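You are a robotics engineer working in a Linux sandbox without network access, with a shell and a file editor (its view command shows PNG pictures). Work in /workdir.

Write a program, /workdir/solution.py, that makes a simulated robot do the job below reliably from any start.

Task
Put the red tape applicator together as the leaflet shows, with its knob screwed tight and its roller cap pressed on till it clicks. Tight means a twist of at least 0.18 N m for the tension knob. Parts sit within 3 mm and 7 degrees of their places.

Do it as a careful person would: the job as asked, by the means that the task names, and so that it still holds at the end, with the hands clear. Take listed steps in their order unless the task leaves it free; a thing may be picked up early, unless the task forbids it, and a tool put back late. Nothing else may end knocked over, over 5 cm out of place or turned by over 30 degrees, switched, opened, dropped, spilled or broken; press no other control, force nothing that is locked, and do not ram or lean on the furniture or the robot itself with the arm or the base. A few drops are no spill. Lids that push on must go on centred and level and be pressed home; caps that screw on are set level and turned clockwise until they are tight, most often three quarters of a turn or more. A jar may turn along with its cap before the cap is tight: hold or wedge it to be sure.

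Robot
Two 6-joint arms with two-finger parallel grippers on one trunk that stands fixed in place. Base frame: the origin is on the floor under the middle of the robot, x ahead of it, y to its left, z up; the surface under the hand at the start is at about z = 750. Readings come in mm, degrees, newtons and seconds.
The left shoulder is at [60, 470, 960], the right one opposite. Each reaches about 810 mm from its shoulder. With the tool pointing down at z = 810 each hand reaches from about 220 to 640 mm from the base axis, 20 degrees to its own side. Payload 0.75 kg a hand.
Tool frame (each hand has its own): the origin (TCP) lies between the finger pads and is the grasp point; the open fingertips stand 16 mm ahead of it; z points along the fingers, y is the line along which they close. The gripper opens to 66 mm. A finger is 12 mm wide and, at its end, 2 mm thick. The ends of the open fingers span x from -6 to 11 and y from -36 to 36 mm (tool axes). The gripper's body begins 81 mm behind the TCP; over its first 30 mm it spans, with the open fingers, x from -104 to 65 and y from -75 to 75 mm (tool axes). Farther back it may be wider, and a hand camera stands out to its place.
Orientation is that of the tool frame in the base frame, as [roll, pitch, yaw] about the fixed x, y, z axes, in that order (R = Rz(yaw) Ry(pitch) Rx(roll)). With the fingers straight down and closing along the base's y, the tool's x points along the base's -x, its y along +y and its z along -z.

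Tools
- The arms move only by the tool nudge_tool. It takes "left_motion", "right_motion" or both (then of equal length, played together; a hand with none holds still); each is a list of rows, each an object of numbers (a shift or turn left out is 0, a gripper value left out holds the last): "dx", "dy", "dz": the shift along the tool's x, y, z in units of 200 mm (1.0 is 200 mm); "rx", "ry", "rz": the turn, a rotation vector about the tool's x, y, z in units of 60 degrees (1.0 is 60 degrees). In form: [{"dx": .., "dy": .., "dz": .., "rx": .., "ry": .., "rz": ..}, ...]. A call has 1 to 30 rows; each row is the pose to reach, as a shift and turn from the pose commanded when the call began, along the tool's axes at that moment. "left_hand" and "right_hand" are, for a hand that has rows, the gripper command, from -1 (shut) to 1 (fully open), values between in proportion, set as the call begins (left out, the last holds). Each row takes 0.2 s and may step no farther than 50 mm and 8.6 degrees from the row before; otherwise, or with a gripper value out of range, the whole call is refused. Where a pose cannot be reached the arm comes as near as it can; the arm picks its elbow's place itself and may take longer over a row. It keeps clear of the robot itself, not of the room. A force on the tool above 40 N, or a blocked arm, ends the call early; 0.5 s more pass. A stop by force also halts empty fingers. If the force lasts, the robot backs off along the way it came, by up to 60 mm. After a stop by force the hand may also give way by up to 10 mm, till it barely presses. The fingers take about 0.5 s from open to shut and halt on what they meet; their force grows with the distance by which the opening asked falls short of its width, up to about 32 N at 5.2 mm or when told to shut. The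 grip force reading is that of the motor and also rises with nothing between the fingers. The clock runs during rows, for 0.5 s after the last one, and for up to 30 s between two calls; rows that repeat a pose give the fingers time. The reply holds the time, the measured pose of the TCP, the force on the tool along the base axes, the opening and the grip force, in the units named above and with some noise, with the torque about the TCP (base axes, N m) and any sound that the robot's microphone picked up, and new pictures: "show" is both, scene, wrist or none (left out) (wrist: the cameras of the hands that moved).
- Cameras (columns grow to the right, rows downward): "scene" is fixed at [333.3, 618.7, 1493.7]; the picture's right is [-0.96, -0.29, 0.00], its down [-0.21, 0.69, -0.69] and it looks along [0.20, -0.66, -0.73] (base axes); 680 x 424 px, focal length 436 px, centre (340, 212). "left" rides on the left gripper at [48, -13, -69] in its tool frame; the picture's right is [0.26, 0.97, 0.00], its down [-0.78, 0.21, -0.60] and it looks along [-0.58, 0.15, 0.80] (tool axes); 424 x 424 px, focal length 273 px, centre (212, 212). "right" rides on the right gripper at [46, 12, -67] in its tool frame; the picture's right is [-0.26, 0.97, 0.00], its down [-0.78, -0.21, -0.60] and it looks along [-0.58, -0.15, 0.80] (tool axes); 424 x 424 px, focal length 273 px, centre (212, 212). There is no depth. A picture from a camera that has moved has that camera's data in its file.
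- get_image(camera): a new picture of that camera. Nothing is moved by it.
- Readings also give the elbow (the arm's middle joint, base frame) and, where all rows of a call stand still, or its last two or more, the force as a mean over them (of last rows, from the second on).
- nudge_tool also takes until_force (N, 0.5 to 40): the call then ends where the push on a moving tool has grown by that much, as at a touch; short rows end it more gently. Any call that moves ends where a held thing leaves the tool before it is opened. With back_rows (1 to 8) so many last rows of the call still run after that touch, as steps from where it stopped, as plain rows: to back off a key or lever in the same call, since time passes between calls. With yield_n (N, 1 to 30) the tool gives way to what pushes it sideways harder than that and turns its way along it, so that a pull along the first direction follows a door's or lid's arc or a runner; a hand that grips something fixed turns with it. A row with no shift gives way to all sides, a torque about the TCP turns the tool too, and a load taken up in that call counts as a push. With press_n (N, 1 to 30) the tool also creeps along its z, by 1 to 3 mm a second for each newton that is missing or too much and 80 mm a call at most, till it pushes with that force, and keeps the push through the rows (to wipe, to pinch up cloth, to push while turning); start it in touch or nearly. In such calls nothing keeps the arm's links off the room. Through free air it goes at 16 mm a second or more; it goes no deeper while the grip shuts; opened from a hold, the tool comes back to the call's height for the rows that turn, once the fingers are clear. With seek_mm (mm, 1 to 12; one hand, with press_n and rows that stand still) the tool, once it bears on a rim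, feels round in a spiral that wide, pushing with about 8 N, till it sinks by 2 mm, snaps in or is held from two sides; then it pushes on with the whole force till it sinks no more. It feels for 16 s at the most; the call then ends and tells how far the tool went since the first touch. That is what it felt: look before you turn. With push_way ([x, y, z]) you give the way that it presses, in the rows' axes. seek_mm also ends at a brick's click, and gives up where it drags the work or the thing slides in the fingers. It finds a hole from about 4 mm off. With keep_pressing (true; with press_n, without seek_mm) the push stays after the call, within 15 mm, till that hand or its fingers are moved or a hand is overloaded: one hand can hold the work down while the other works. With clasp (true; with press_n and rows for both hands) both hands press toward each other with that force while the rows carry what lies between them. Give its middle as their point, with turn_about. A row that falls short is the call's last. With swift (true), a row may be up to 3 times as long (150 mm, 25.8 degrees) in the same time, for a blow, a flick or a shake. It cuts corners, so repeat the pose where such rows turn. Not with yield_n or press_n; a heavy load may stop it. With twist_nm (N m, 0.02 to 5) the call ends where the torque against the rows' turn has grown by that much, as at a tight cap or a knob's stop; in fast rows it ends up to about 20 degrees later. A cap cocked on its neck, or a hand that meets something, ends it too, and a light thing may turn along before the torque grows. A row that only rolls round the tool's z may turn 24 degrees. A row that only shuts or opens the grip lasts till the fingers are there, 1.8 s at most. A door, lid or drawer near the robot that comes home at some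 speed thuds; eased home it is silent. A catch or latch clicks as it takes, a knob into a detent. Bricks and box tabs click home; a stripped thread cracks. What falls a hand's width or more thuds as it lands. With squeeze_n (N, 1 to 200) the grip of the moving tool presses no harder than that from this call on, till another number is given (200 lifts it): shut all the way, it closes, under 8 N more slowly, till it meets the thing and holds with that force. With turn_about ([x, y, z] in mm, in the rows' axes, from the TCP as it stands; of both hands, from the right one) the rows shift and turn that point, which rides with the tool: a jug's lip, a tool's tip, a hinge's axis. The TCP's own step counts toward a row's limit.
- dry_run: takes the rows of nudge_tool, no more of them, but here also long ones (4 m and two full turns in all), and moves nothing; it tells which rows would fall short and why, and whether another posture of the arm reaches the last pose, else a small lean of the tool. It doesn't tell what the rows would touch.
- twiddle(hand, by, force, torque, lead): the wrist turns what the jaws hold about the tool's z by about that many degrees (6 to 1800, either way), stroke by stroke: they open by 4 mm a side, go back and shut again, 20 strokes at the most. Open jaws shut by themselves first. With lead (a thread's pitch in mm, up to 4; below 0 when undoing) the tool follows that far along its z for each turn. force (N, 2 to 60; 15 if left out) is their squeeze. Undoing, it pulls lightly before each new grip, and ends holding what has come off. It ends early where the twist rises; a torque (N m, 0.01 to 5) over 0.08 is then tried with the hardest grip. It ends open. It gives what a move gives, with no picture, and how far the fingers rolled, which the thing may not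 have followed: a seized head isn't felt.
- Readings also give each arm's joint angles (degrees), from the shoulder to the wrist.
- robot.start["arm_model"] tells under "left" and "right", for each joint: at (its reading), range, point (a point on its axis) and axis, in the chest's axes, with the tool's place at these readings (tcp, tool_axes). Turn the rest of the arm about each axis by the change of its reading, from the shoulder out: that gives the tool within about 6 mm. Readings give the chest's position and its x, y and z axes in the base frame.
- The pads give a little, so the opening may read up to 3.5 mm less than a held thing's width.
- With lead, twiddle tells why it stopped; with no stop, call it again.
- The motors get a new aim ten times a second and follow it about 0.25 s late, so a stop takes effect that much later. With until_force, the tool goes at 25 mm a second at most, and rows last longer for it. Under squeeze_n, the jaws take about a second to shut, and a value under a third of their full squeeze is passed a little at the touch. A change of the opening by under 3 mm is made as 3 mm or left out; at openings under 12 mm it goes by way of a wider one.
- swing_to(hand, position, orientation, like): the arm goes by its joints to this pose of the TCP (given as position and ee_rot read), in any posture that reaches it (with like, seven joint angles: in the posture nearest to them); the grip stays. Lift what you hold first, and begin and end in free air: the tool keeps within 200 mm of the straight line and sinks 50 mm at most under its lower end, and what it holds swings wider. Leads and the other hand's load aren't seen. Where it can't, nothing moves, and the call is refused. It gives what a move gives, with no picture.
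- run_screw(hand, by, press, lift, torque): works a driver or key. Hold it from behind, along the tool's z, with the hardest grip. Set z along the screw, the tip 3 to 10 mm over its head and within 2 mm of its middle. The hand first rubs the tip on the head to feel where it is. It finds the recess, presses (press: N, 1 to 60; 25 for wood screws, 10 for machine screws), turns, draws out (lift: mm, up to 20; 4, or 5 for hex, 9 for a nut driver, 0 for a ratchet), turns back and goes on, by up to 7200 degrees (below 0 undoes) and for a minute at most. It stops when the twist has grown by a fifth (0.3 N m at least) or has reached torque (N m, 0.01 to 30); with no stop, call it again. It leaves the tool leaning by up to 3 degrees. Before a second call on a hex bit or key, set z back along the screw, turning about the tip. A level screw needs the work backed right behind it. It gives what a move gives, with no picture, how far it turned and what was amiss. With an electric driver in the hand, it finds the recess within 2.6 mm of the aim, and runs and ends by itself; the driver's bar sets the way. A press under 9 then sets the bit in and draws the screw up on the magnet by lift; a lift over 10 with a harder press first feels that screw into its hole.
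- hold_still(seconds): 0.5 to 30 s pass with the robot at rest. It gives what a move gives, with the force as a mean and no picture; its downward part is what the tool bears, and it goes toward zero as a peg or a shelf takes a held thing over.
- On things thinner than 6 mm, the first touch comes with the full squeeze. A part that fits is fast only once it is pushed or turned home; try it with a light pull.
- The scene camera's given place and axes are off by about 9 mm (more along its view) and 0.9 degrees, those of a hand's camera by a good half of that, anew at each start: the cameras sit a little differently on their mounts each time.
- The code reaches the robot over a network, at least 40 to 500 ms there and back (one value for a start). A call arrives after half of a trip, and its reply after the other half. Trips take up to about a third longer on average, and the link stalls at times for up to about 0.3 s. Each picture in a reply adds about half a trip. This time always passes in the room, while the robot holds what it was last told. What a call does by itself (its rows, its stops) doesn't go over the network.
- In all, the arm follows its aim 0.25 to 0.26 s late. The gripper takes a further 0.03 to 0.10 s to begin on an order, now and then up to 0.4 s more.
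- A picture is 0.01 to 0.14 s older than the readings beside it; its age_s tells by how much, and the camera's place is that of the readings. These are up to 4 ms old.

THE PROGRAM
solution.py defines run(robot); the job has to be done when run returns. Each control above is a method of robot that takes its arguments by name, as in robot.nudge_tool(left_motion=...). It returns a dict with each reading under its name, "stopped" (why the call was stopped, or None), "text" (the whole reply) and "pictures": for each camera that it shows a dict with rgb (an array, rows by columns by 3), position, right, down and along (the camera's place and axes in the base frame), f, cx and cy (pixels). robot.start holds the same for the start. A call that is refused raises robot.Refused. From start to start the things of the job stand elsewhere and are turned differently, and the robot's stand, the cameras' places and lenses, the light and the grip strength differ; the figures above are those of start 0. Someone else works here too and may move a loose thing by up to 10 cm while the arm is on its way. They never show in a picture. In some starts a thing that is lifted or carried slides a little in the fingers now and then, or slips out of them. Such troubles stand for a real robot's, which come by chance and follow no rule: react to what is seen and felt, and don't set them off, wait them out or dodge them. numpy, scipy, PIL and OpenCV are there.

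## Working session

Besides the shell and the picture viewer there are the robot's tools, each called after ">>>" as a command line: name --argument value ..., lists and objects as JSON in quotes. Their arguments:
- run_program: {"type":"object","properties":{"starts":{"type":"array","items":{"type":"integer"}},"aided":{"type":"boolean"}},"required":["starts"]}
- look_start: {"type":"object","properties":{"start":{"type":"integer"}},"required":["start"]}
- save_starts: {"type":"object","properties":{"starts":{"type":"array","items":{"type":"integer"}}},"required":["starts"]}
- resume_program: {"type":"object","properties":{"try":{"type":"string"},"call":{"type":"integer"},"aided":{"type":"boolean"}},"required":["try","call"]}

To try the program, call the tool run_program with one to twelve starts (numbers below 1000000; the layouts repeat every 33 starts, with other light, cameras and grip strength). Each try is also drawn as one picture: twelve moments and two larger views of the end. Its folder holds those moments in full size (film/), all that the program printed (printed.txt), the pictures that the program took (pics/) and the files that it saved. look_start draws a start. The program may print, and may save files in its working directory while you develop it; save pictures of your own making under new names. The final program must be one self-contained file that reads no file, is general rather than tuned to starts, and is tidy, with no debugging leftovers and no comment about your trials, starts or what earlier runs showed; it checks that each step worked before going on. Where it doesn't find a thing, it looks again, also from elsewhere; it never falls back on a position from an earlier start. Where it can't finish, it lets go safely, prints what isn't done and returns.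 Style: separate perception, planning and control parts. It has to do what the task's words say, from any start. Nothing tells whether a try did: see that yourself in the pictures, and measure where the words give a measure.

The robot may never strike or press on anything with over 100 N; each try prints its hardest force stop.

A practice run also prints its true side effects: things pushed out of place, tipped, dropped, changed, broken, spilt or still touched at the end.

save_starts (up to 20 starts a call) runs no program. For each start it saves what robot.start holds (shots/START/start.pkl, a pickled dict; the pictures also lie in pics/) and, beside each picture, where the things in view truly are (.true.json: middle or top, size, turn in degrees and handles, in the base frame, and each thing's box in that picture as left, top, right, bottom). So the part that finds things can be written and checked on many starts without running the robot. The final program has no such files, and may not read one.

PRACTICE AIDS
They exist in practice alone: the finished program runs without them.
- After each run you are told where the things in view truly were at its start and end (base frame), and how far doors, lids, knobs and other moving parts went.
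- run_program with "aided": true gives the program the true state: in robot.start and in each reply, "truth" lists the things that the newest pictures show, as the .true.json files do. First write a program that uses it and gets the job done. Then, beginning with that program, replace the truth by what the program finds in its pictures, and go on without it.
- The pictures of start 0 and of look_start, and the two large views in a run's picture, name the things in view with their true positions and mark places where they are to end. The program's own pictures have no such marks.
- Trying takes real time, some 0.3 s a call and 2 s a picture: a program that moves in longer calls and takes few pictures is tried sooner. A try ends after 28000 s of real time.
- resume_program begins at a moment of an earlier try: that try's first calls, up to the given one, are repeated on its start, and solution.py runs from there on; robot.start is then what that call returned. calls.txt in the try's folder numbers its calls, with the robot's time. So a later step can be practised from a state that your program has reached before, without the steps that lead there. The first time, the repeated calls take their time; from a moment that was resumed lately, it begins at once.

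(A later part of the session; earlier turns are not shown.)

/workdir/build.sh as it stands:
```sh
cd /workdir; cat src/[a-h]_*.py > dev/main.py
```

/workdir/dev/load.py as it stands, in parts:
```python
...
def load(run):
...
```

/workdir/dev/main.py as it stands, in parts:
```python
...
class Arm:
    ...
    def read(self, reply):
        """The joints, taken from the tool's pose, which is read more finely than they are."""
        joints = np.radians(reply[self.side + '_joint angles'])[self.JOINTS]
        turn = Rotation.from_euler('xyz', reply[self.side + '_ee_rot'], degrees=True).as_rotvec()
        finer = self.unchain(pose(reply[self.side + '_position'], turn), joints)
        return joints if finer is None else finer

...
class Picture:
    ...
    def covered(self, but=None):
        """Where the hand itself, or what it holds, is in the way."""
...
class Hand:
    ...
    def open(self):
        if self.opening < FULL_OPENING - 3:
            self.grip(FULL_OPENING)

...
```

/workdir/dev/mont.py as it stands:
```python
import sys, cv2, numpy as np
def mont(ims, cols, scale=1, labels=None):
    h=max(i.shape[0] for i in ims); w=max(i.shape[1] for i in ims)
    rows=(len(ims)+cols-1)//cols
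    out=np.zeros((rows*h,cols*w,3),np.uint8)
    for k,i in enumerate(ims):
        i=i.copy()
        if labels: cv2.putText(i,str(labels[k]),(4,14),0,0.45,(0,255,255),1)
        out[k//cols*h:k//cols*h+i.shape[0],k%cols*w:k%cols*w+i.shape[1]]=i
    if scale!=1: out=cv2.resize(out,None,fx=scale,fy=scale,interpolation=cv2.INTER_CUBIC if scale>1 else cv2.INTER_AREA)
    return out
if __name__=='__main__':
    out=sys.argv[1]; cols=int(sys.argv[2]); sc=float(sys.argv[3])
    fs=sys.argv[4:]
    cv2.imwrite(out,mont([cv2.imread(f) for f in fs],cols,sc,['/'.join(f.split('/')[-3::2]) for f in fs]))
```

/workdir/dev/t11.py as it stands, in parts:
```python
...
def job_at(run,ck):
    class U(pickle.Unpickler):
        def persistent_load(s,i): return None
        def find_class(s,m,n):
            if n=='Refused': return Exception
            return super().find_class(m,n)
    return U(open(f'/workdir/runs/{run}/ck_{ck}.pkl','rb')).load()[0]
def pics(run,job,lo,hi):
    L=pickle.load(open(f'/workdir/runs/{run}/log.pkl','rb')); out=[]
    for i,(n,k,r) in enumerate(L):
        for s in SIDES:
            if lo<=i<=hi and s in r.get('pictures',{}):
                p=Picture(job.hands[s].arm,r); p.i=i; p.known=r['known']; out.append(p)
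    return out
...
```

```bash
cd /workdir && for d in runs/02[2-6]_*; do python3 - "$d" <<'E'
import sys,re
d=sys.argv[1]; name=None; o=[]
try: L=open(d+'/out.txt').read().split('\n')
except: sys.exit()
for l in L:
    m=re.match(r'\d+\s+take (\w+) (\w+) tilt ([\d.]+)',l)
    if m: name=m.group(1)+m.group(2)[0].upper()
    if 'gripped' in l: o.append(f'{name}:{l.split()[-1][:-1]}')
if o: print(d[5:],*o)
E
done; grep -v "ck \|  cal\|settle" runs/026_start14/out.txt | cut -c1-170 | sed -n '1,200p' | awk '$1>225' | head -70
```

```text
026_start10 frameL:7.0 ringL:30.7 hubL:20.5 tapeL:11.3 collarL:24.8 knobL:30.8 rollerR:20.7 capR:13.7 barR:1.6 gripR:12.1
026_start11 capR:13.9 frameR:7.0 ringL:29.5 ringL:29.5 ringL:29.4 ringL:29.5 ringL:29.5
026_start12 knobL:29.6 frameL:7.0 frameR:7.0 ringL:30.7 hubL:20.5 tapeL:12.2 collarL:24.2 knobL:29.6 rollerR:20.5 capR:13.8 barR:1.6 gripR:12.2
026_start14 ringL:30.0 frameL:7.2 ringL:0.0 ringL:29.5 ringL:29.5 ringL:29.5 ringL:29.8 hubL:20.6 tapeL:12.2 collarL:24.2 knobL:30.5
026_start6 capR:14.0 frameL:7.2 ringL:30.8 hubL:20.4 tapeL:12.0 collarL:24.0 knobL:29.6 rollerR:20.0 capR:14.0 barR:1.6 gripR:12.0
026_start7 frameR:7.0 frameL:7.0 ringL:30.8 hubL:20.6 tapeL:11.9 collarL:24.8 knobL:30.4 rollerR:20.6 capR:14.0 barR:1.8 gripL:12.2
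026_start8 ringL:29.6 hubR:20.6 knobL:30.7 frameR:7.0 frameL:7.0 ringL:29.9 hubR:20.6 tapeL:11.3 collarL:24.4 knobL:30.7 rollerR:20.6
026_start9 knobL:29.8 frameL:7.0 ringL:29.8 hubL:20.6 tapeL:11.4 collarL:24.6 knobL:29.8 rollerR:20.5 capR:13.9 barR:1.6 gripR:12.2
228   seen frame ([400.2 9.0 757.7] -105.63 300 0.99 0.95) T[398 4 758 y-106 t0]
228   after [1.7 0.3 -0.0 0.3 -0.5 1.2] 468 0.99 0.99 T[395 31 772 y-58 t0] T[398 4 758 y-106 t0]
228   sits True
228 MOUNT collar
228  take collar left tilt 0.00 price 0.25 [541.3 408.4 758.0]
230   seen collar ([539.3 408.0 756.7] 0.34 121 0.92 0.95) T[541 403 758 y-89 t0]
235   gripped [-0.4 -0.9 -0.1] 24.20
237   in hand [-0.5 -0.8 0.1] [-0.0 0.1 -0.1] 94 1.00 1.00 24.00
240   in hand [-0.2 0.7 0.1] [-0.0 -0.0 0.3] 94 0.89 0.76 24.00
240   seen frame ([400.1 8.6 758.1] -105.63 173 0.99 0.95) T[398 4 758 y-106 t0]
247    feel [0.0 0.0] [0.6 0.0 -4.5] (2.10 -1.10 3.00)
249   seated [1.1 -0.3 -0.2] (1.80 -1.70 4.10)
254   seen frame ([400.8 7.8 758.2] -105.61 303 0.98 0.92) T[399 3 758 y-106 t0]
254   after [0.7 -0.0 0.5 1.2 -0.9 1.2] 88 0.94 0.94 T[395 30 822 y-129 t0] T[399 3 758 y-106 t0]
254   sits True
254 MOUNT knob
254  take knob left tilt 0.00 price 0.48 [380.1 298.1 758.0]
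256   seen knob ([377.6 298.8 758.3] 3.93 154 0.99 0.91) T[378 295 758 y-86 t0]
261   gripped [-1.1 1.5 -1.7] 30.50
263   in hand [-0.4 -0.7 -0.3] [-0.7 0.1 0.1] 141 1.00 0.79 30.50
266   seen frame ([400.4 6.4 758.6] -105.59 372 0.94 0.88) T[399 3 758 y-106 t0]
266    brace 11.39 11.66 [49.5 35.5 99.4 -5.5 22.6 159.4]
266    brace 10.75 14.95 [47.3 35.6 99.2 9.6 22.8 134.2]
266    brace 10.55 13.55 [47.5 35.6 99.4 9.3 22.6 149.6]
266    brace 9.40 18.92 [45.3 36.1 98.4 21.8 25.3 127.0]
266    brace 8.81 28.82 [42.7 36.1 100.6 44.3 24.8 139.6]
266    brace 8.20 38.48 [41.2 36.2 103.7 64.8 23.0 73.2]
266    brace 6.78 35.74 [41.6 35.9 104.1 65.2 22.5 118.3]
273   braced [65.6 26.0 7.2] [3.9 3.3 9.1] (-8.00 -6.00 12.20)
276   in hand [0.4 2.8 -1.4] [0.6 -0.2 3.5] 135 0.59 0.55 29.30
276   seen frame ([401.2 8.3 758.0] -105.33 121 0.98 0.97) T[399 4 758 y-106 t0]
280    feel [0.0 0.0] [-0.2 0.7 -0.1] (4.40 -5.80 10.70)
281    feel [0.0 0.0] [-0.2 0.7 -0.2] (4.50 -4.30 8.50)
282    feel [0.0 2.0] [-0.2 0.7 -0.1] (7.40 -7.70 7.70)
283    feel [0.0 2.0] [-0.2 0.8 -0.1] (-9.50 11.40 5.60)
284    feel [0.0 -2.0] [-0.0 1.0 -0.1] (-12.40 15.10 6.10)
285    feel [0.0 -2.0] [0.1 0.9 -0.1] (11.30 -13.30 3.20)
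286    feel [1.0 -2.0] [0.1 0.9 0.0] (13.10 -13.20 1.60)
287    feel [1.0 -2.0] [-0.5 -2.5 -0.0] (-0.30 3.50 -2.70)
288    feel [1.0 2.0] [-0.2 -2.2 -0.3] (-10.70 18.20 6.40)
289    feel [1.0 2.0] [0.5 -0.9 -0.1] (-10.60 15.30 6.50)
290    feel [-1.0 2.0] [2.0 0.6 0.1] (-15.20 18.10 6.30)
291    feel [-1.0 2.0] [2.2 0.8 0.2] (10.80 -14.90 2.50)
292    feel [-1.0 -2.0] [2.1 0.7 0.3] (11.60 -18.10 1.20)
293    feel [-1.0 -2.0] [-0.2 -0.4 0.1] (12.80 -16.60 0.10)
294    feel [2.0 -2.5] [-1.0 -0.8 -0.0] (12.60 -16.30 -0.10)
295    feel [2.0 -2.5] [-1.2 -0.8 -0.1] (-8.00 11.90 2.50)
296    feel [2.0 2.5] [-1.0 -0.7 -0.2] (-11.30 16.60 5.20)
297    feel [2.0 2.5] [-0.2 0.3 -0.4] (-8.40 13.10 6.00)
298    feel [-2.0 2.5] [1.6 3.4 -0.2] (-13.90 17.90 6.40)
299    feel [-2.0 2.5] [1.8 3.4 -0.1] (12.90 -14.90 1.70)
300    feel [-2.0 -2.5] [1.0 2.7 -0.1] (13.30 -16.60 0.40)
301    feel [-2.0 -2.5] [-2.3 -1.4 0.0] (13.60 -15.60 -0.10)
302 SETBACK the knob does not go in
307 MOUNT knob
311   seen frame None T[306 413 876 y-36 t13]
311 SETBACK the frame is not where it was
312 MOUNT knob
316   search frame [401.2 8.3 758.0] None T[386 14 853 y-89 t8]
318   search frame [428.0 83.3 758.0] None T[404 60 831 y-159 t22]
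322   search frame [429.4 -76.7 758.0] None T[308 411 878 y-36 t12]
326   search frame [588.0 84.7 758.0] None T[552 101 860 y-71 t2]
330   search frame [589.4 -75.3 758.0] None T[308 409 878 y-36 t12]
333   search frame [426.6 243.3 758.0] None T[443 217 830 y-69 t23]
336   search frame [430.8 -236.7 758.0] None T[305 412 877 y-36 t13]
339   search frame [586.6 244.7 758.0] None T[569 239 853 y-59 t9]
342   search frame [590.8 -235.3 758.0] None T[306 412 878 y-36 t13]
345   search frame [425.2 403.3 758.0] None T[450 384 833 y-48 t23]
347   search frame [585.2 404.7 758.0] None T[591 383 841 y-74 t18]
347 SETBACK the frame is not to be seen
```

```bash
cd /workdir && ls runs/026_start14 | tr '\n' ' '; python3 -c "
import cv2,numpy as np
a=[cv2.imread('runs/026_start14/'+n) for n in ('fit_263_knob.jpg','fit_276_knob.jpg')]
print([x.shape for x in a])
cv2.imwrite('v/a.png',np.hstack(a))"; cat dev/t11.py dev/load.py dev/rec.py dev/ed.py
```

```text
calls.txt ck_105.pkl ck_117.pkl ck_132.pkl ck_144.pkl ck_158.pkl ck_175.pkl ck_184.pkl ck_200.pkl ck_209.pkl ck_228.pkl ck_237.pkl ck_254.pkl ck_273.pkl ck_302.pkl ck_311.pkl ck_347.pkl ck_381.pkl ck_415.pkl ck_416.pkl ck_44.pkl film film.png fit_046_ring.jpg fit_053_ring.jpg fit_062_frame.jpg fit_072_frame.jpg fit_100_ring.jpg fit_112_ring.jpg fit_124_ring.jpg fit_139_ring.jpg fit_151_ring.jpg fit_158_ring.jpg fit_161_frame.jpg fit_161_ring.jpg fit_175_frame.jpg fit_175_ring.jpg fit_177_hub.jpg fit_184_hub.jpg fit_187_frame.jpg fit_187_hub.jpg fit_200_frame.jpg fit_200_hub.jpg fit_202_tape.jpg fit_209_tape.jpg fit_211_frame.jpg fit_211_tape.jpg fit_228_frame.jpg fit_228_tape.jpg fit_230_collar.jpg fit_237_collar.jpg fit_240_collar.jpg fit_240_frame.jpg fit_254_collar.jpg fit_254_frame.jpg fit_256_knob.jpg fit_263_knob.jpg fit_266_frame.jpg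 fit_276_frame.jpg fit_276_knob.jpg log.pkl out.txt pics printed.txt solution.py [(848, 848, 3), (848, 848, 3)]
from load import *
import main
def job_at(run,ck):
    class U(pickle.Unpickler):
        def persistent_load(s,i): return None
        def find_class(s,m,n):
            if n=='Refused': return Exception
            return super().find_class(m,n)
    return U(open(f'/workdir/runs/{run}/ck_{ck}.pkl','rb')).load()[0]
def pics(run,job,lo,hi):
    L=pickle.load(open(f'/workdir/runs/{run}/log.pkl','rb')); out=[]
    for i,(n,k,r) in enumerate(L):
        for s in SIDES:
            if lo<=i<=hi and s in r.get('pictures',{}):
                p=Picture(job.hands[s].arm,r); p.i=i; p.known=r['known']; out.append(p)
    return out
if __name__=='__main__':
    job=job_at('018_start3',336); sc=job.scene; sc.loose['frame']=flat(381.6,-4.6,-90*DEG)
    for p in pics('018_start3',job,325,400):
        t=time.time(); f=find_frame(p,sc); g=locate(p,sc,'frame',(381.6,-4.6))
        print(p.i,[x and (x.place[:3,3].round(1),round(yaw_of(x.place)/DEG),x.count,round(x.support,2),round(x.agreement,2)) for x in (f,g)],round(time.time()-t,1))
    t=time.time(); v=clearest_views(p.foreseen(opening=66,held=None),sc,flat(400,0,0,830)@pointing((0,0,0),0.7,0.3),[('frame',(*PIN,PIN_TOP))]); print(len(v),v[0],time.time()-t)
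import os,sys,pickle,time; sys.path.insert(0,'/workdir/dev')
from main import *
from mont import mont
np.set_printoptions(precision=2,suppress=True,linewidth=170)
def load(run):
    L=pickle.load(open(f'/workdir/runs/{run}/log.pkl','rb')); f=f'/workdir/runs/{run}/cal.pkl'
    arms={s:Arm(L[0][2],s) for s in SIDES}
    P=[]
    for i,(n,k,r) in enumerate(L):
        for s in SIDES:
            if s in r.get('pictures',{}):
                p=Picture(arms[s],r); p.tag=r.get('tag',''); p.known=r['known']; p.i=i; P.append(p)
    if not os.path.exists(f):
        c=Calibration(arms.values())
        for a in arms.values(): a.mount=fit_mount(Picture(a,L[0][2]))[0]
        for p in P:
            if p.tag in('survey','cal'):
                ft=find_frame(p)
                if ft: c.add(ft)
        pickle.dump({s:(a.errors,a.mount) for s,a in arms.items()},open(f,'wb'))
    cal=pickle.load(open(f,'rb'))
    for s,a in arms.items(): a.errors,a.mount=cal[s]
    for s,a in arms.items(): a.board_tone=board_tone([p for p in P if p.tag=='survey' and p.arm is a])
    # gauge: truth -> calibrated world, from the frame
    p=[p for p in P if p.tag=='cal'][-1]; ft=find_frame(p); G=np.eye(4)
    if ft: G=flat(*ft.place[:2,3],yaw_of(ft.place))@inv(tp(p.known['frame']))
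    G[:3,:3]=np.eye(3) if ft is None else rot((0,0,0)); 
    if ft: G[:2,3]=ft.place[:2,3]-p.known['frame']['centre'][:2]
    for p in P: p.at={n:G@tp(t,BOARD_Z+(3 if n=='bar' else 0)) for n,t in p.known.items()}
    return P
def tp(t,z=BOARD_Z): return flat(*t['centre'][:2],t['yaw']*DEG,z)
def crop(p,pt,half=60,s=3,gain=1.3):
    u=p.project(apply(inv(p.camera()),pt)); x,y=np.clip(u.astype(int)-half,0,424-2*half)
    im=cv2.resize(np.clip(p.raw[y:y+2*half,x:x+2*half,::-1]*gain,0,255).astype(np.uint8),None,fx=s,fy=s,interpolation=cv2.INTER_CUBIC)
    return im,np.array([x,y])

def show(f,half=110,s=2,gain=1.4):
    im,o=crop(f.picture,apply(f.place,(0,0,f.shape.height/3)),half,s,gain); pts,U,nm,pol=f.visible_edges()
    if len(U):
        off,ok=f.measure(U,nm,pol,1.2)
        for u,g,q in zip((U-o)*s,ok&(abs(off)<.7),pol): cv2.circle(im,(int(u[0]),int(u[1])),1,((0,255,0) if q else (255,200,0)) if g else (255,0,255),-1)
    return im
"""dev: wraps the robot and records all replies"""
import pickle, sys, numpy as np
NAMES={'applicator frame':'frame','brake ring':'ring','tape hub':'hub','parcel tape':'tape','pressure collar':'collar','tension knob':'knob','press roller':'roller','roller cap':'cap','tear bar':'bar','palm grip':'grip','slotted holder':'holder','applicator board':'board'}
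class Rec:
    def __init__(s,r):
        s._r=r; s.Refused=r.Refused; s.start=r.start; s.log=[('start',{},r.start)]; s.truth={}; s.up(r.start); s.tag=''
    def up(s,r):
        for t in r.get('truth') or []:
            if t['name'] in NAMES: s.truth[NAMES[t['name']]]=t
        r['known']=dict(s.truth)
    def __getattr__(s,n):
        f=getattr(s._r,n)
        def g(**k):
            r=f(**k); s.up(r); r['tag']=s.tag; s.log.append((n,k,r)); return r
        return g
    def save(s,f='log.pkl'): pickle.dump(s.log,open(f,'wb'))
class Ed:
    def __init__(s,name): s.p='/workdir/src/'+[f for f in __import__('os').listdir('/workdir/src') if f.startswith(name)][0]; s.s=open(s.p).read()
    def __enter__(s): return s
    def __exit__(s,t,*a):
        if t is None: open(s.p,'w').write(s.s)
    def __call__(s,a,b,n=1):
        assert s.s.count(a)==n,(s.s.count(a),a)
        s.s=s.s.replace(a,b)
    def block(s,start,end,new):
        assert s.s.count(start)==1,(s.s.count(start),start)
        i=s.s.index(start); j=s.s.index(end,i+1) if end else len(s.s)
        s.s=s.s[:i]+new+s.s[j:]
```

View /workdir/v/a.png

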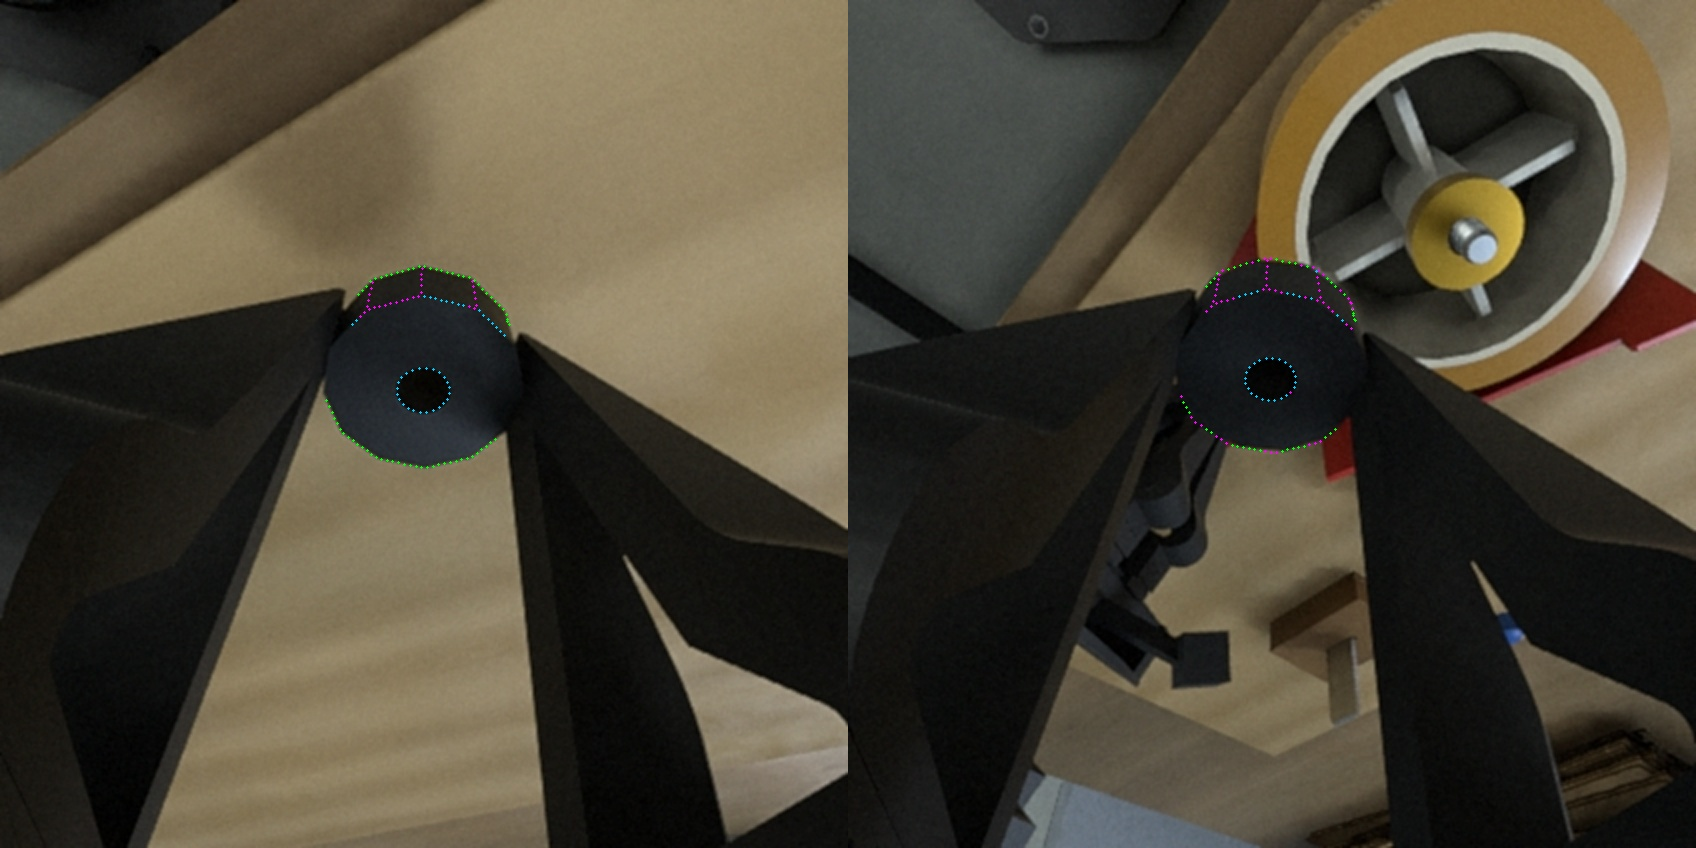

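```bash
cd /workdir && python3 - <<'E'
import glob,re
import numpy as np
n=0
for d in sorted(glob.glob('runs/0[12]*_start*')):
    name=None
    try: L=open(d+'/out.txt').read().split('\n')
    except: continue
    for l in L:
        m=re.match(r'\d+\s+take (\w+) (\w+)',l)
        if m: name=m.group(1)
        m=re.match(r'(\d+)\s+in hand \[(.*?)\] \[(.*?)\] (\d+) ([\d.]+) ([\d.]+) ([\d.]+)',l)
        if m:
            n+=1
            r=np.array(m.group(2).split(),float); t=np.array(m.group(3).split(),float); q=float(m.group(5))+float(m.group(6))
            if q<1.45 or abs(t).max()>1.5 or abs(r).max()>3: print(d[5:],name,l[:90])
print(n)
E
grep -v "ck \|  cal\|settle\|brace \|turn \|knob \[\|tight " runs/026_start8/out.txt | cut -c1-170 | awk '$1>170' | head -110
```

```text
012_start3 tape 122   in hand [0.1 -0.0 0.2] [-0.2 -0.0 0.4] 154 0.56 0.64 12.20
014_start3 bar 387   in hand [-1.0 -2.8 -0.4] [-1.4 1.0 0.4] 39 0.59 0.53 1.50
018_start0 frame 131   in hand [-0.2 -0.9 -0.3] [-2.1 0.0 1.2] 195 0.88 0.93 7.00
018_start0 tape 234   in hand [0.2 -0.6 -0.3] [0.0 -0.3 0.6] 150 0.78 0.65 11.90
018_start0 bar 500   in hand [0.2 -0.9 -0.8] [-1.9 -0.4 -0.2] 43 0.95 0.95 1.60
018_start0 grip 524   in hand [0.0 0.1 -0.2] [0.7 0.2 -1.7] 111 0.72 0.66 12.10
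018_start0 grip 527   in hand [0.2 0.4 0.1] [0.4 0.0 -0.3] 111 0.71 0.73 12.10
019_start1 bar 407   in hand [-0.6 1.9 -0.3] [2.0 0.6 0.7] 55 0.84 0.82 1.70
019_start4 grip 443   in hand [0.4 -0.1 0.5] [0.2 -0.0 -1.6] 181 0.84 0.73 12.00
019_start5 frame 54   in hand [-0.4 -8.7 -4.2] [-8.6 -1.5 4.6] 226 0.98 0.98 7.20
019_start5 tape 170   in hand [-0.4 0.3 -0.3] [-0.3 0.4 2.1] 326 0.88 0.83 11.90
026_start10 bar 414   in hand [-0.6 2.2 0.1] [2.2 0.5 1.0] 61 0.88 0.87 1.60
026_start10 bar 417   in hand [0.8 -2.3 -0.7] [-3.0 -1.1 -0.1] 53 0.94 0.96 1.60
026_start12 knob 55   in hand [-0.0 -1.0 0.4] [-2.3 0.0 -0.8] 147 0.98 0.87 29.60
026_start14 knob 276   in hand [0.4 2.8 -1.4] [0.6 -0.2 3.5] 135 0.59 0.55 29.30
026_start6 bar 428   in hand [-0.5 1.5 0.9] [1.9 0.4 1.3] 69 0.85 0.84 1.60
026_start6 bar 431   in hand [0.7 -2.8 -0.7] [-3.8 -1.1 -0.2] 61 0.95 0.93 1.60
026_start7 hub 144   in hand [-0.1 -0.4 -0.1] [-1.9 -0.1 0.2] 408 0.95 0.89 20.60
026_start7 tape 172   in hand [0.0 -0.1 0.2] [0.0 0.1 0.1] 296 0.69 0.74 11.90
026_start7 tape 175   in hand [0.3 0.2 0.3] [0.3 -0.2 0.1] 294 0.66 0.67 11.90
026_start7 grip 484   in hand [0.3 -0.6 0.6] [0.4 -0.5 1.8] 175 0.84 0.73 12.20
026_start8 tape 231   in hand [0.1 2.8 -0.2] [1.7 -0.1 4.8] 396 0.46 0.60 11.30
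026_start8 tape 235   in hand [-0.1 3.2 -0.3] [2.2 0.1 4.3] 395 0.82 0.83 11.30
026_start8 collar 268   in hand [-0.2 -0.2 -0.0] [1.8 0.0 -1.0] 97 0.94 0.85 24.40
026_start8 knob 307   in hand [0.4 0.2 1.2] [0.1 -0.1 -0.1] 129 0.66 0.62 30.20
026_start8 roller 453   in hand [0.5 1.0 -0.1] [-0.1 -0.7 0.6] 103 0.25 0.23 20.00
026_start8 roller 455   in hand [0.7 -0.4 -0.1] [-0.1 -0.7 -0.3] 102 0.26 0.25 20.00
026_start8 roller 459   in hand [0.8 2.6 0.0] [2.5 -0.8 -1.0] 108 0.28 0.24 20.00
026_start8 roller 463   in hand [0.5 0.4 0.0] [0.1 -0.6 0.7] 106 0.25 0.22 20.00
026_start9 grip 431   in hand [0.1 0.5 0.5] [0.5 0.3 -2.1] 208 0.77 0.75 12.20
284
173    feel [0.0 0.0] [1.3 0.7 -5.1] (1.10 -0.80 4.70)
175   seated [-0.3 1.0 1.0] (-3.00 3.10 5.10)
181   seen frame ([392.4 8.8 758.4] -105.63 451 0.87 0.87) T[391 12 758 y-105 t0]
181   after [0.2 0.5 0.2 1.2 -1.4 -1.8] 47 0.96 0.98 T[387 40 761 y-17 t0] T[391 12 758 y-105 t0]
181   sits True
181 MOUNT hub
182  take hub right tilt 14.00 price 2.66 [401.7 -160.0 758.0]
184   seen hub ([401.3 -158.6 758.2] 0.67 361 0.81 0.86) T[402 -155 758 y91 t0]
189   gripped [0.2 0.5 1.2] 20.60
191   in hand [0.2 -0.2 0.1] [-0.9 -0.2 -0.0] 408 0.96 0.88 20.60
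194   in hand [0.1 -0.0 0.1] [0.0 -0.0 -0.1] 408 0.94 0.86 20.60
194   seen frame ([392.8 8.3 757.2] -105.32 158 0.94 0.88) T[391 12 758 y-105 t0]
202    feel [0.0 0.0] [-0.5 -2.1 -7.1] (-5.70 -10.00 -0.20)
204   seated [-0.8 -0.9 1.4] (-2.90 -6.00 2.80)
209   seen frame ([391.8 5.9 758.1] -104.81 391 0.90 0.87) T[390 9 758 y-104 t0]
209   after [-0.3 -0.7 0.8 0.3 -0.2 -0.7] 328 0.88 0.91 T[385 37 769 y75 t0] T[390 9 758 y-104 t0]
209   sits True
209 MOUNT tape
210  take tape left tilt 0.00 price 0.00 [423.1 187.9 758.0]
212   seen tape ([421.9 188.5 758.2] 0.94 506 0.98 0.98) T[419 192 758 y-127 t0]
217   gripped [0.1 -0.2 -0.3] 11.30
219   in hand [-0.2 -0.2 0.5] [-0.1 -0.2 0.2] 393 0.79 0.78 11.30
221   in hand [0.0 -0.1 0.3] [-0.1 0.0 0.1] 395 0.83 0.83 11.30
221   seen frame None T[390 9 758 y-104 t0]
221 SETBACK the frame is not where it was
221 MOUNT tape
223   search frame [391.8 6.0 758.0] None T[390 9 758 y-104 t0]
227   search frame [426.0 -73.3 758.0] [391.8 5.6 757.9] T[390 9 758 y-104 t0]
231   in hand [0.1 2.8 -0.2] [1.7 -0.1 4.8] 396 0.46 0.60 11.30
231   seen frame None T[390 9 758 y-104 t0]
231 SETBACK the frame is not where it was
231 MOUNT tape
233   search frame [391.8 5.6 758.0] [391.5 6.3 758.0] T[390 9 758 y-104 t0]
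235   in hand [-0.1 3.2 -0.3] [2.2 0.1 4.3] 395 0.82 0.83 11.30
235   seen frame None T[390 9 758 y-104 t0]
235 SETBACK the frame is not where it was
235 MOUNT tape
237   search frame [391.5 6.3 758.0] [391.5 6.5 758.5] T[390 9 758 y-104 t0]
239   in hand [0.1 -0.0 -0.0] [-0.0 -0.0 0.0] 395 0.82 0.81 11.30
239   seen frame ([391.6 6.8 758.1] -104.92 107 0.95 0.93) T[390 9 758 y-104 t0]
248    feel [0.0 0.0] [-1.3 -0.2 -6.6] (-2.40 2.70 0.90)
250   seated [-0.3 -0.3 0.0] (-1.70 2.20 4.60)
256   seen frame ([391.2 6.9 758.4] -104.86 268 0.99 0.89) T[390 9 758 y-104 t0]
256   after [-1.0 -0.0 -0.2 0.1 -0.3 -0.9] 497 0.88 0.94 T[385 38 772 y-134 t0] T[390 9 758 y-104 t0]
256   sits True
256 MOUNT collar
256  take collar left tilt 0.00 price 0.48 [547.7 191.0 758.0]
258   seen collar ([547.3 191.5 757.3] 0.55 122 0.93 0.95) T[544 197 758 y-37 t0]
266   gripped [-0.6 0.1 2.5] 24.40
268   in hand [-0.2 -0.2 -0.0] [1.8 0.0 -1.0] 97 0.94 0.85 24.40
271   in hand [-0.2 -0.1 0.3] [0.1 -0.0 -0.2] 97 0.89 0.82 24.40
271   seen frame ([391.2 6.6 758.1] -104.83 192 0.99 0.94) T[390 9 758 y-104 t0]
277    feel [0.0 0.0] [0.1 -0.3 -4.2] (2.10 -1.70 4.30)
279   seated [0.8 0.1 0.1] (-2.80 4.80 3.20)
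284   seen frame ([391.3 6.6 758.3] -104.82 295 0.99 0.92) T[390 9 758 y-104 t0]
284   after [0.7 -0.2 0.6 1.2 -0.9 0.8] 92 0.91 0.93 T[386 36 822 y-61 t0] T[390 9 758 y-104 t0]
284   sits True
284 MOUNT knob
284  take knob left tilt 0.00 price 0.23 [379.3 279.8 758.0]
287   seen knob ([378.4 280.3 758.3] 29.65 152 1.00 0.91) T[375 284 758 y-59 t0]
292   gripped [0.3 0.6 -0.2] 30.70
294   in hand [-0.2 -0.4 -0.8] [-0.2 0.0 0.5] 130 1.00 0.76 30.70
297   seen frame ([391.9 6.0 758.3] -104.90 380 0.87 0.85) T[390 9 758 y-104 t0]
304   braced [66.2 26.7 5.7] [4.4 2.5 7.6] (-6.80 -5.90 11.30)
307   in hand [0.4 0.2 1.2] [0.1 -0.1 -0.1] 129 0.66 0.62 30.20
307   seen frame ([392.2 7.6 757.9] -104.32 120 0.91 0.91) T[391 10 758 y-104 t0]
311    feel [0.0 0.0] [-0.5 0.0 -3.6] (3.90 -4.10 7.20)
396    stopped: stopped in row 20 (left hand): the torque grew by the amount asked; the commanded pose is now the measured one
420   seen frame ([413.9 6.6 757.9] -119.87 185 0.94 0.94) T[412 10 758 y-119 t0]
420   after [0.0 -0.2 1.1 0.8 -0.6 14.9] 134 0.91 0.81 T[415 38 830 y-89 t0] T[412 10 758 y-119 t0]
420   sits True
420 MOUNT roller
421  take roller right tilt 0.00 price 0.47 [613.9 -388.5 758.0]
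424   seen roller ([612.6 -387.7 756.2] 0.37 109 1.00 0.96) T[615 -381 758 y128 t0]
431   gripped [-0.6 0.4 0.0] 20.60
433   in hand [-0.4 -0.0 -0.1] [0.1 0.2 0.1] 105 1.00 0.90 20.60
437   in hand [0.4 0.1 0.1] [0.2 -0.2 1.3] 105 0.97 0.95 20.00
437   seen frame ([414.2 6.6 757.4] -119.99 250 0.91 0.84) T[412 10 758 y-119 t0]
445    feel [0.0 0.0] [0.4 -0.5 -1.1] (1.70 2.60 6.00)
446    feel [0.0 0.0] [0.3 -0.4 -1.7] (8.40 9.70 0.30)
447    feel [0.0 2.0] [0.4 -0.3 -1.7] (7.60 8.80 -2.40)
448    feel [0.0 2.0] [-0.8 0.2 -3.4] (11.40 13.60 -1.70)
450   seated [19.4 -0.4 30.6] (4.60 5.30 22.20)
450 SETBACK the roller does not go down
451 MOUNT roller
453   in hand [0.5 1.0 -0.1] [-0.1 -0.7 0.6] 103 0.25 0.23 20.00
453   seen frame ([399.9 -14.8 758.4] -122.07 216 0.81 0.76) T[398 -11 758 y-122 t0]
453 SETBACK the frame is not where it was
453 MOUNT roller
455   in hand [0.7 -0.4 -0.1] [-0.1 -0.7 -0.3] 102 0.26 0.25 20.00
455   seen frame None T[398 -11 758 y-122 t0]
455 SETBACK the frame is not where it was
455 MOUNT roller
457   search frame [400.0 -15.0 758.0] [400.6 -15.1 756.3] T[398 -11 758 y-122 t0]
459   in hand [0.8 2.6 0.0] [2.5 -0.8 -1.0] 108 0.28 0.24 20.00
459   seen frame None T[398 -11 758 y-122 t0]
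459 SETBACK the frame is not where it was
459 MOUNT roller
461   search frame [400.6 -15.1 758.0] [400.3 -15.0 755.6] T[398 -11 758 y-122 t0]
463   in hand [0.5 0.4 0.0] [0.1 -0.6 0.7] 106 0.25 0.22 20.00
463   seen frame None T[398 -11 758 y-122 t0]
463 SETBACK the frame is not where it was
467   set down [-0.1 -0.3 -1.8]
471 end t 1063.40
```

```bash
cd /workdir && sed -n '/^420 MOUNT roller/,/^453/p' runs/026_start8/out.txt | cut -c1-150; python3 -c "
import cv2,numpy as np
a=[cv2.resize(cv2.imread('runs/026_start8/'+n),(600,600)) for n in ('fit_437_roller.jpg','fit_437_frame.jpg','fit_453_roller.jpg','fit_219_tape.jpg','fit_221_tape.jpg','fit_231_tape.jpg')]
cv2.imwrite('v/a.png',np.vstack([np.hstack(a[:3]),np.hstack(a[3:])]))"
```

```text
420 MOUNT roller
421  take roller right tilt 0.00 price 0.47 [613.9 -388.5 758.0]
424   seen roller ([612.6 -387.7 756.2] 0.37 109 1.00 0.96) T[615 -381 758 y128 t0]
427    settle [-0.2 -0.6 -1.3]
428    settle [-1.4 -0.8 -0.3]
429    settle [1.2 -0.1 1.5]
431   gripped [-0.6 0.4 0.0] 20.60
433   in hand [-0.4 -0.0 -0.1] [0.1 0.2 0.1] 105 1.00 0.90 20.60
433 ck put_on
437   in hand [0.4 0.1 0.1] [0.2 -0.2 1.3] 105 0.97 0.95 20.00
437   seen frame ([414.2 6.6 757.4] -119.99 250 0.91 0.84) T[412 10 758 y-119 t0]
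439    settle [1.5 0.2 0.7]
440    settle [1.9 0.5 1.4]
441    settle [0.3 -1.2 -0.9]
442    settle [1.1 0.5 2.7]
443    settle [0.6 0.9 -0.2]
445    feel [0.0 0.0] [0.4 -0.5 -1.1] (1.70 2.60 6.00)
446    feel [0.0 0.0] [0.3 -0.4 -1.7] (8.40 9.70 0.30)
447    feel [0.0 2.0] [0.4 -0.3 -1.7] (7.60 8.80 -2.40)
448    feel [0.0 2.0] [-0.8 0.2 -3.4] (11.40 13.60 -1.70)
450   seated [19.4 -0.4 30.6] (4.60 5.30 22.20)
450 SETBACK the roller does not go down
450 ck run
451 MOUNT roller
451 ck put_on
453   in hand [0.5 1.0 -0.1] [-0.1 -0.7 0.6] 103 0.25 0.23 20.00
```

View /workdir/v/a.png

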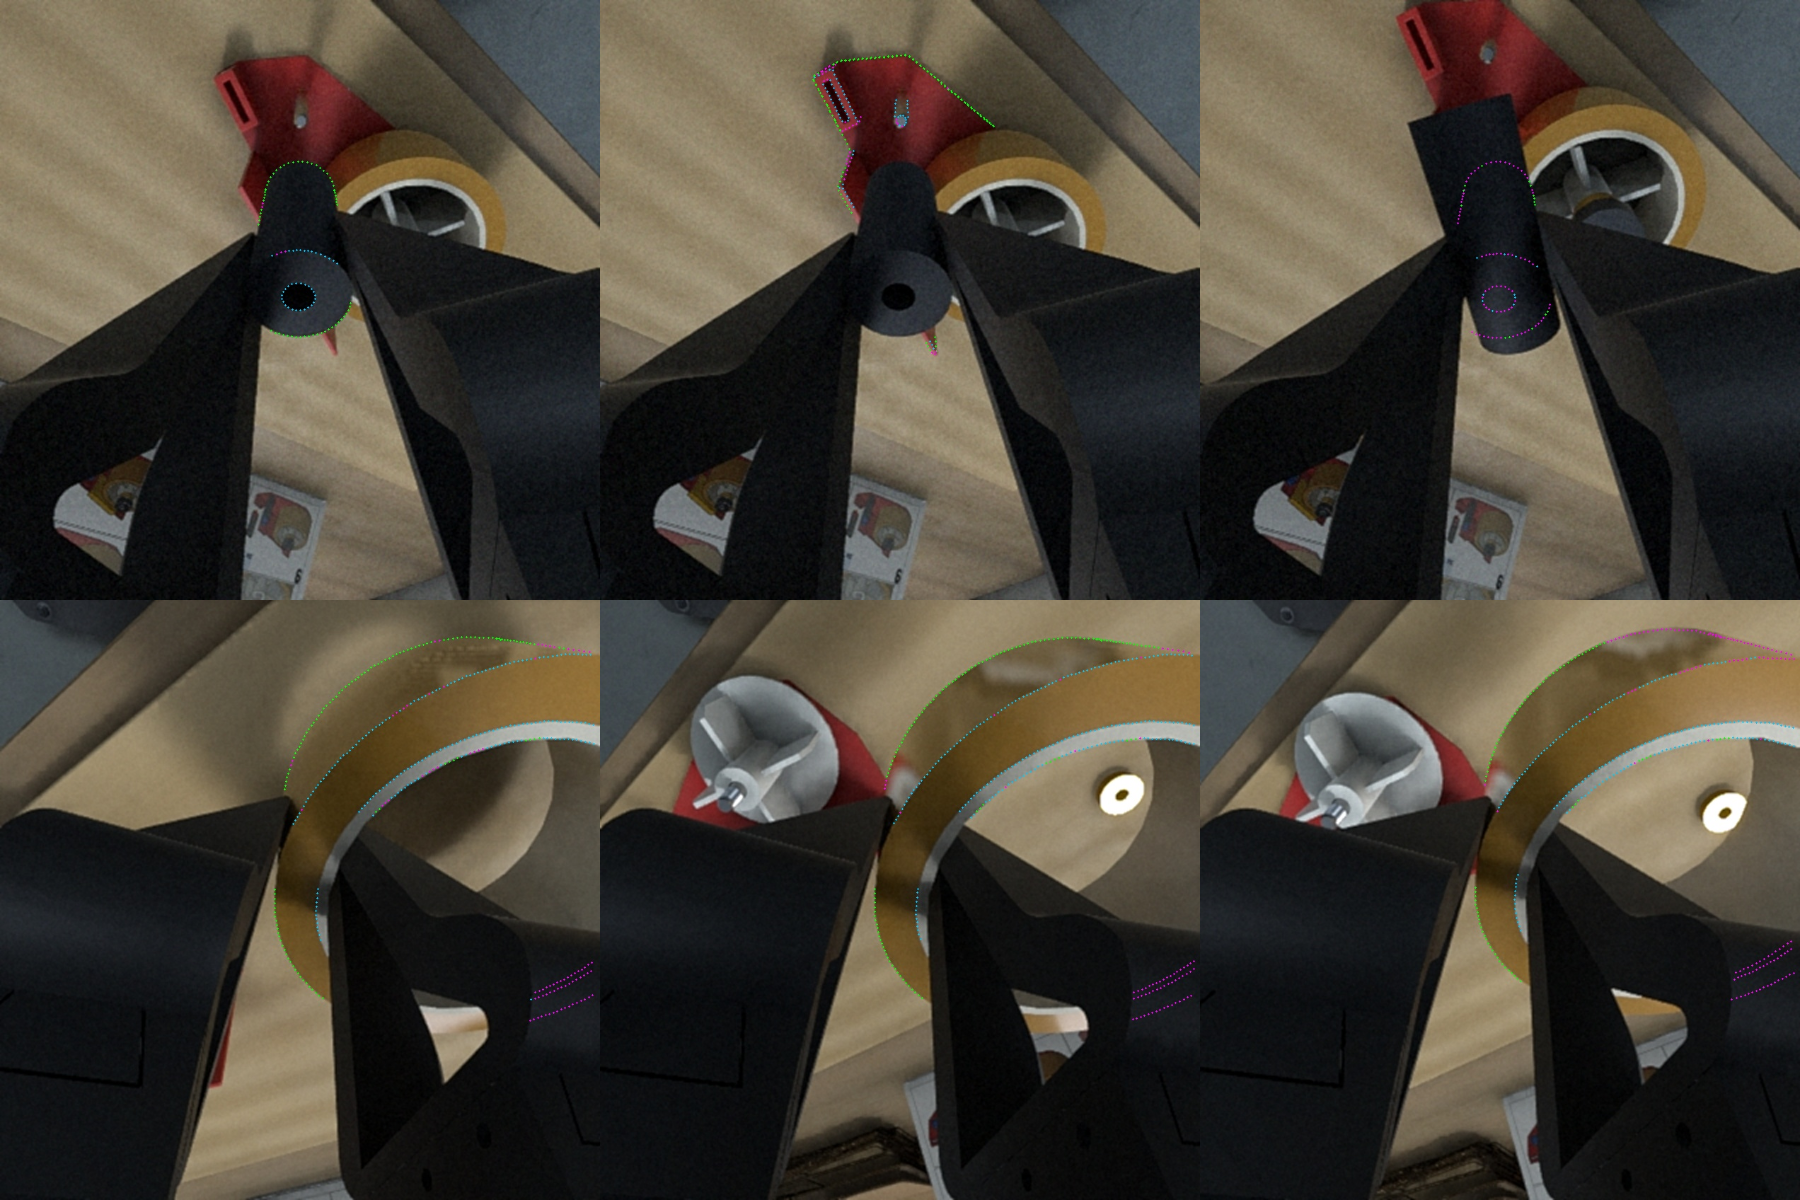

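```bash
cd /workdir && python3 - <<'E'
import glob,re,collections
import numpy as np
F=collections.defaultdict(list); S=collections.Counter(); full=0
for d in sorted(glob.glob('runs/0[12]*_start*')):
    name=None
    try: L=open(d+'/out.txt').read().split('\n')
    except: continue
    k=0
    for i,l in enumerate(L):
        m=re.match(r'\d+ MOUNT (\w+)',l)
        if m or 'end t' in l:
            if k: F[name].append(k)
            k=0
            if m: name=m.group(1)
        if ' feel ' in l: k+=1
        if 'between the' in l or 'leaves' in l or 'left the' in l or 'thud' in l: print(d[5:],l[:140])
for n,v in F.items(): print(n,v)
E
ls runs | tr '\n' ' ' | cut -c1-1500; grep -v "ck \|  cal\|brace " runs/026_start14/out.txt | cut -c1-170 | awk '$1>90 && $1<116'
```

```text
019_start5 121    stopped: stopped in row 6 (left hand): the held thing left the tool; the commanded pose is now the measured one
019_start5 121 SETBACK the hub is not between the fingers
019_start5 377 SETBACK the knob is not between the fingers
019_start5 422 SETBACK the knob is not between the fingers
022_start5 407 SETBACK the knob is not between the fingers
024_start5 366 SETBACK the knob is not between the fingers
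026_start11 106 SETBACK the ring is not between the fingers
026_start11 118 SETBACK the ring is not between the fingers
026_start11 132 SETBACK the ring is not between the fingers
026_start11 146 SETBACK the ring is not between the fingers
026_start11 158 SETBACK the ring is not between the fingers
026_start14 105 SETBACK the ring is not between the fingers
026_start14 117 SETBACK the ring is not between the fingers
026_start14 132 SETBACK the ring is not between the fingers
026_start14 144 SETBACK the ring is not between the fingers
026_start14 416 SETBACK the knob is not between the fingers
hub [1, 1, 2, 1, 1, 1, 1, 1, 1, 1, 1, 1, 1, 1]
cap [2, 1, 1, 1, 1, 3, 1, 1, 1, 1]
ring [1, 1, 1, 1, 1, 1, 1, 3, 1, 1, 1, 1, 1]
tape [1, 1, 1, 1, 1, 1, 1, 1, 1, 1, 1, 1, 1]
collar [1, 1, 1, 1, 1, 1, 1, 3, 1, 1, 1, 1, 1]
knob [1, 1, 1, 3, 1, 4, 1, 2, 1, 1, 1, 1, 22, 1, 1, 1, 1]
roller [1, 1, 1, 1, 1, 1, 1, 1, 4, 1]
bar [1, 1, 1, 1, 1, 15, 1, 1, 1]
grip [1, 1, 1, 1, 1, 1, 1, 1, 1]
003_start2 004_start0 005_start3 006_start12 006_start3 007_start13 007_start24 007_start3 008_start0 008_start8 009_start0 009_start12 009_start13 009_start24 010_start12 011_start13 011_start19 011_start3 011_start8 012_start3 013_start3 014_start3 015_start3 016_start0 017_start0 018_start0 018_start3 019_start1 019_start3 019_start4 019_start5 020_start5 021_start5 022_start5 023_start5 024_start5 025_start5 026_start10 026_start11 026_start12 026_start14 026_start6 026_start7 026_start8 026_start9 
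98  take ring left tilt 7.00 price 1.00 [399.6 140.4 758.0]
100   seen ring ([398.8 140.0 758.1] 0.31 130 0.98 0.98) T[398 136 758 y100 t0]
103    settle [0.5 0.0 0.3]
104    settle [0.8 0.1 0.1]
105   gripped [-5.6 -4.0 -0.3] 0.00
105 SETBACK the ring is not between the fingers
107 MOUNT ring
109   search ring [394.3 134.9 758.0] [478.6 146.6 757.7] T[477 142 758 y102 t0]
109  take ring left tilt 7.00 price 1.00 [478.6 146.6 758.0]
112   seen ring ([477.9 146.7 758.0] 0.15 130 0.99 0.99) T[477 142 758 y102 t0]
115    settle [0.5 -0.9 0.7]
```

```bash
cd /workdir && grep -v "ck \|  cal\|brace " runs/019_start5/out.txt | cut -c1-170 | awk '$1>108 && $1<135'; python3 - <<'E'
import pickle
L=pickle.load(open('runs/026_start14/log.pkl','rb'))
for i in range(100,107):
    n,k,r=L[i]; print(i,n,{a:(len(b) if isinstance(b,list) else b) for a,b in k.items()},r['t'],r['left_position'],r['left_wrist_force'],r['left_gripper_width'],r.get('heard'),r['known']['ring']['centre'])
E
```

```text
110   seen hub ([463.8 136.4 758.9] 61.68 450 0.95 0.94) T[461 129 758 y61 t0]
113    settle [-2.1 0.7 -1.2]
114    settle [1.3 1.7 -0.4]
115    settle [1.0 0.4 -0.6]
116    settle [-0.3 0.1 -2.1]
117    settle [0.0 -0.5 -0.2]
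118   gripped [-0.4 0.6 -0.0] 20.60
120   in hand [-0.1 0.1 -0.1] [-0.1 0.0 -0.0] 385 0.98 0.97 20.60
121    stopped: stopped in row 6 (left hand): the held thing left the tool; the commanded pose is now the measured one
121 SETBACK the hub is not between the fingers
123 MOUNT hub
125   search hub [461.7 138.3 758.0] [461.6 137.6 759.7] T[459 131 758 y79 t0]
125  take hub left tilt 0.00 price 0.06 [461.6 137.6 758.0]
128   seen hub ([461.3 137.8 758.8] 79.49 457 0.94 0.95) T[459 131 758 y79 t0]
132    settle [1.0 1.7 -0.5]
133    settle [1.1 -0.1 -0.1]
134    settle [0.6 -0.8 -0.3]
100 nudge_tool {'left_motion': 1, 'show': 'wrist'} 265.8 [411.4, 130.7, 834.2] [7.9, -8.6, -3.0] 66.0 None [398.0, 136.0, 762.0]
101 nudge_tool {'left_motion': 3, 'left_hand': 0.5151515151515151} 267.4 [411.7, 130.3, 834.3] [8.6, -8.2, -3.7] 49.9 None [398.0, 136.0, 762.0]
102 nudge_tool {'left_motion': 4} 268.8 [401.4, 134.5, 810.0] [1.7, -0.4, 3.7] 49.9 None [467.0, 141.0, 762.0]
103 nudge_tool {'left_motion': 3} 270.0 [398.9, 135.7, 791.0] [1.9, -1.0, 3.3] 49.9 None [477.0, 142.0, 762.0]
104 nudge_tool {'left_motion': 4} 271.4 [398.8, 135.8, 776.1] [1.9, -0.4, 4.2] 49.9 None [477.0, 142.0, 762.0]
105 nudge_tool {'left_motion': 3, 'left_hand': -1.0} 272.8 [394.0, 131.8, 775.8] [-2.8, 2.1, 4.3] 0.0 None [477.0, 142.0, 762.0]
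106 nudge_tool {'left_motion': 3, 'left_hand': -0.696969696969697} 274.1 [394.8, 132.8, 775.7] [-1.9, 0.8, 4.7] 10.1 None [477.0, 142.0, 762.0]
```

```bash
cd /workdir && sh build.sh && cat > dev/t30.py <<'E'
from t11 import *
run='026_start9'; import glob
ck=max(int(f.split('_')[-1][:-4]) for f in glob.glob(f'/workdir/runs/{run}/ck_*.pkl'))
job=job_at(run,ck); P=pics(run,job,0,999); ims=[]
for side,ops in (('left',(66,30,12)),('right',(66,20.5,1.6))):
    for o in ops:
        Q=[p for p in P if p.arm.side==side and abs(p.opening-o)<1.2]
        if not Q: continue
        m=np.max([p.raw for p in Q],0) if o<60 else np.percentile([p.raw for p in Q],70,axis=0)
        im=np.clip(m[...,::-1]*1.8,0,255).astype(np.uint8).copy()
        c,_=cv2.findContours(Q[0].covered().astype(np.uint8),cv2.RETR_LIST,cv2.CHAIN_APPROX_NONE)
        cv2.drawContours(im,c,-1,(0,255,0),1); ims.append(im)
cv2.imwrite('/workdir/v/a.png',np.vstack([np.hstack(ims[:3]),np.hstack(ims[3:])]))
E
cd dev && OMP_NUM_THREADS=1 python3 t30.py
```

```text
(no output)
```

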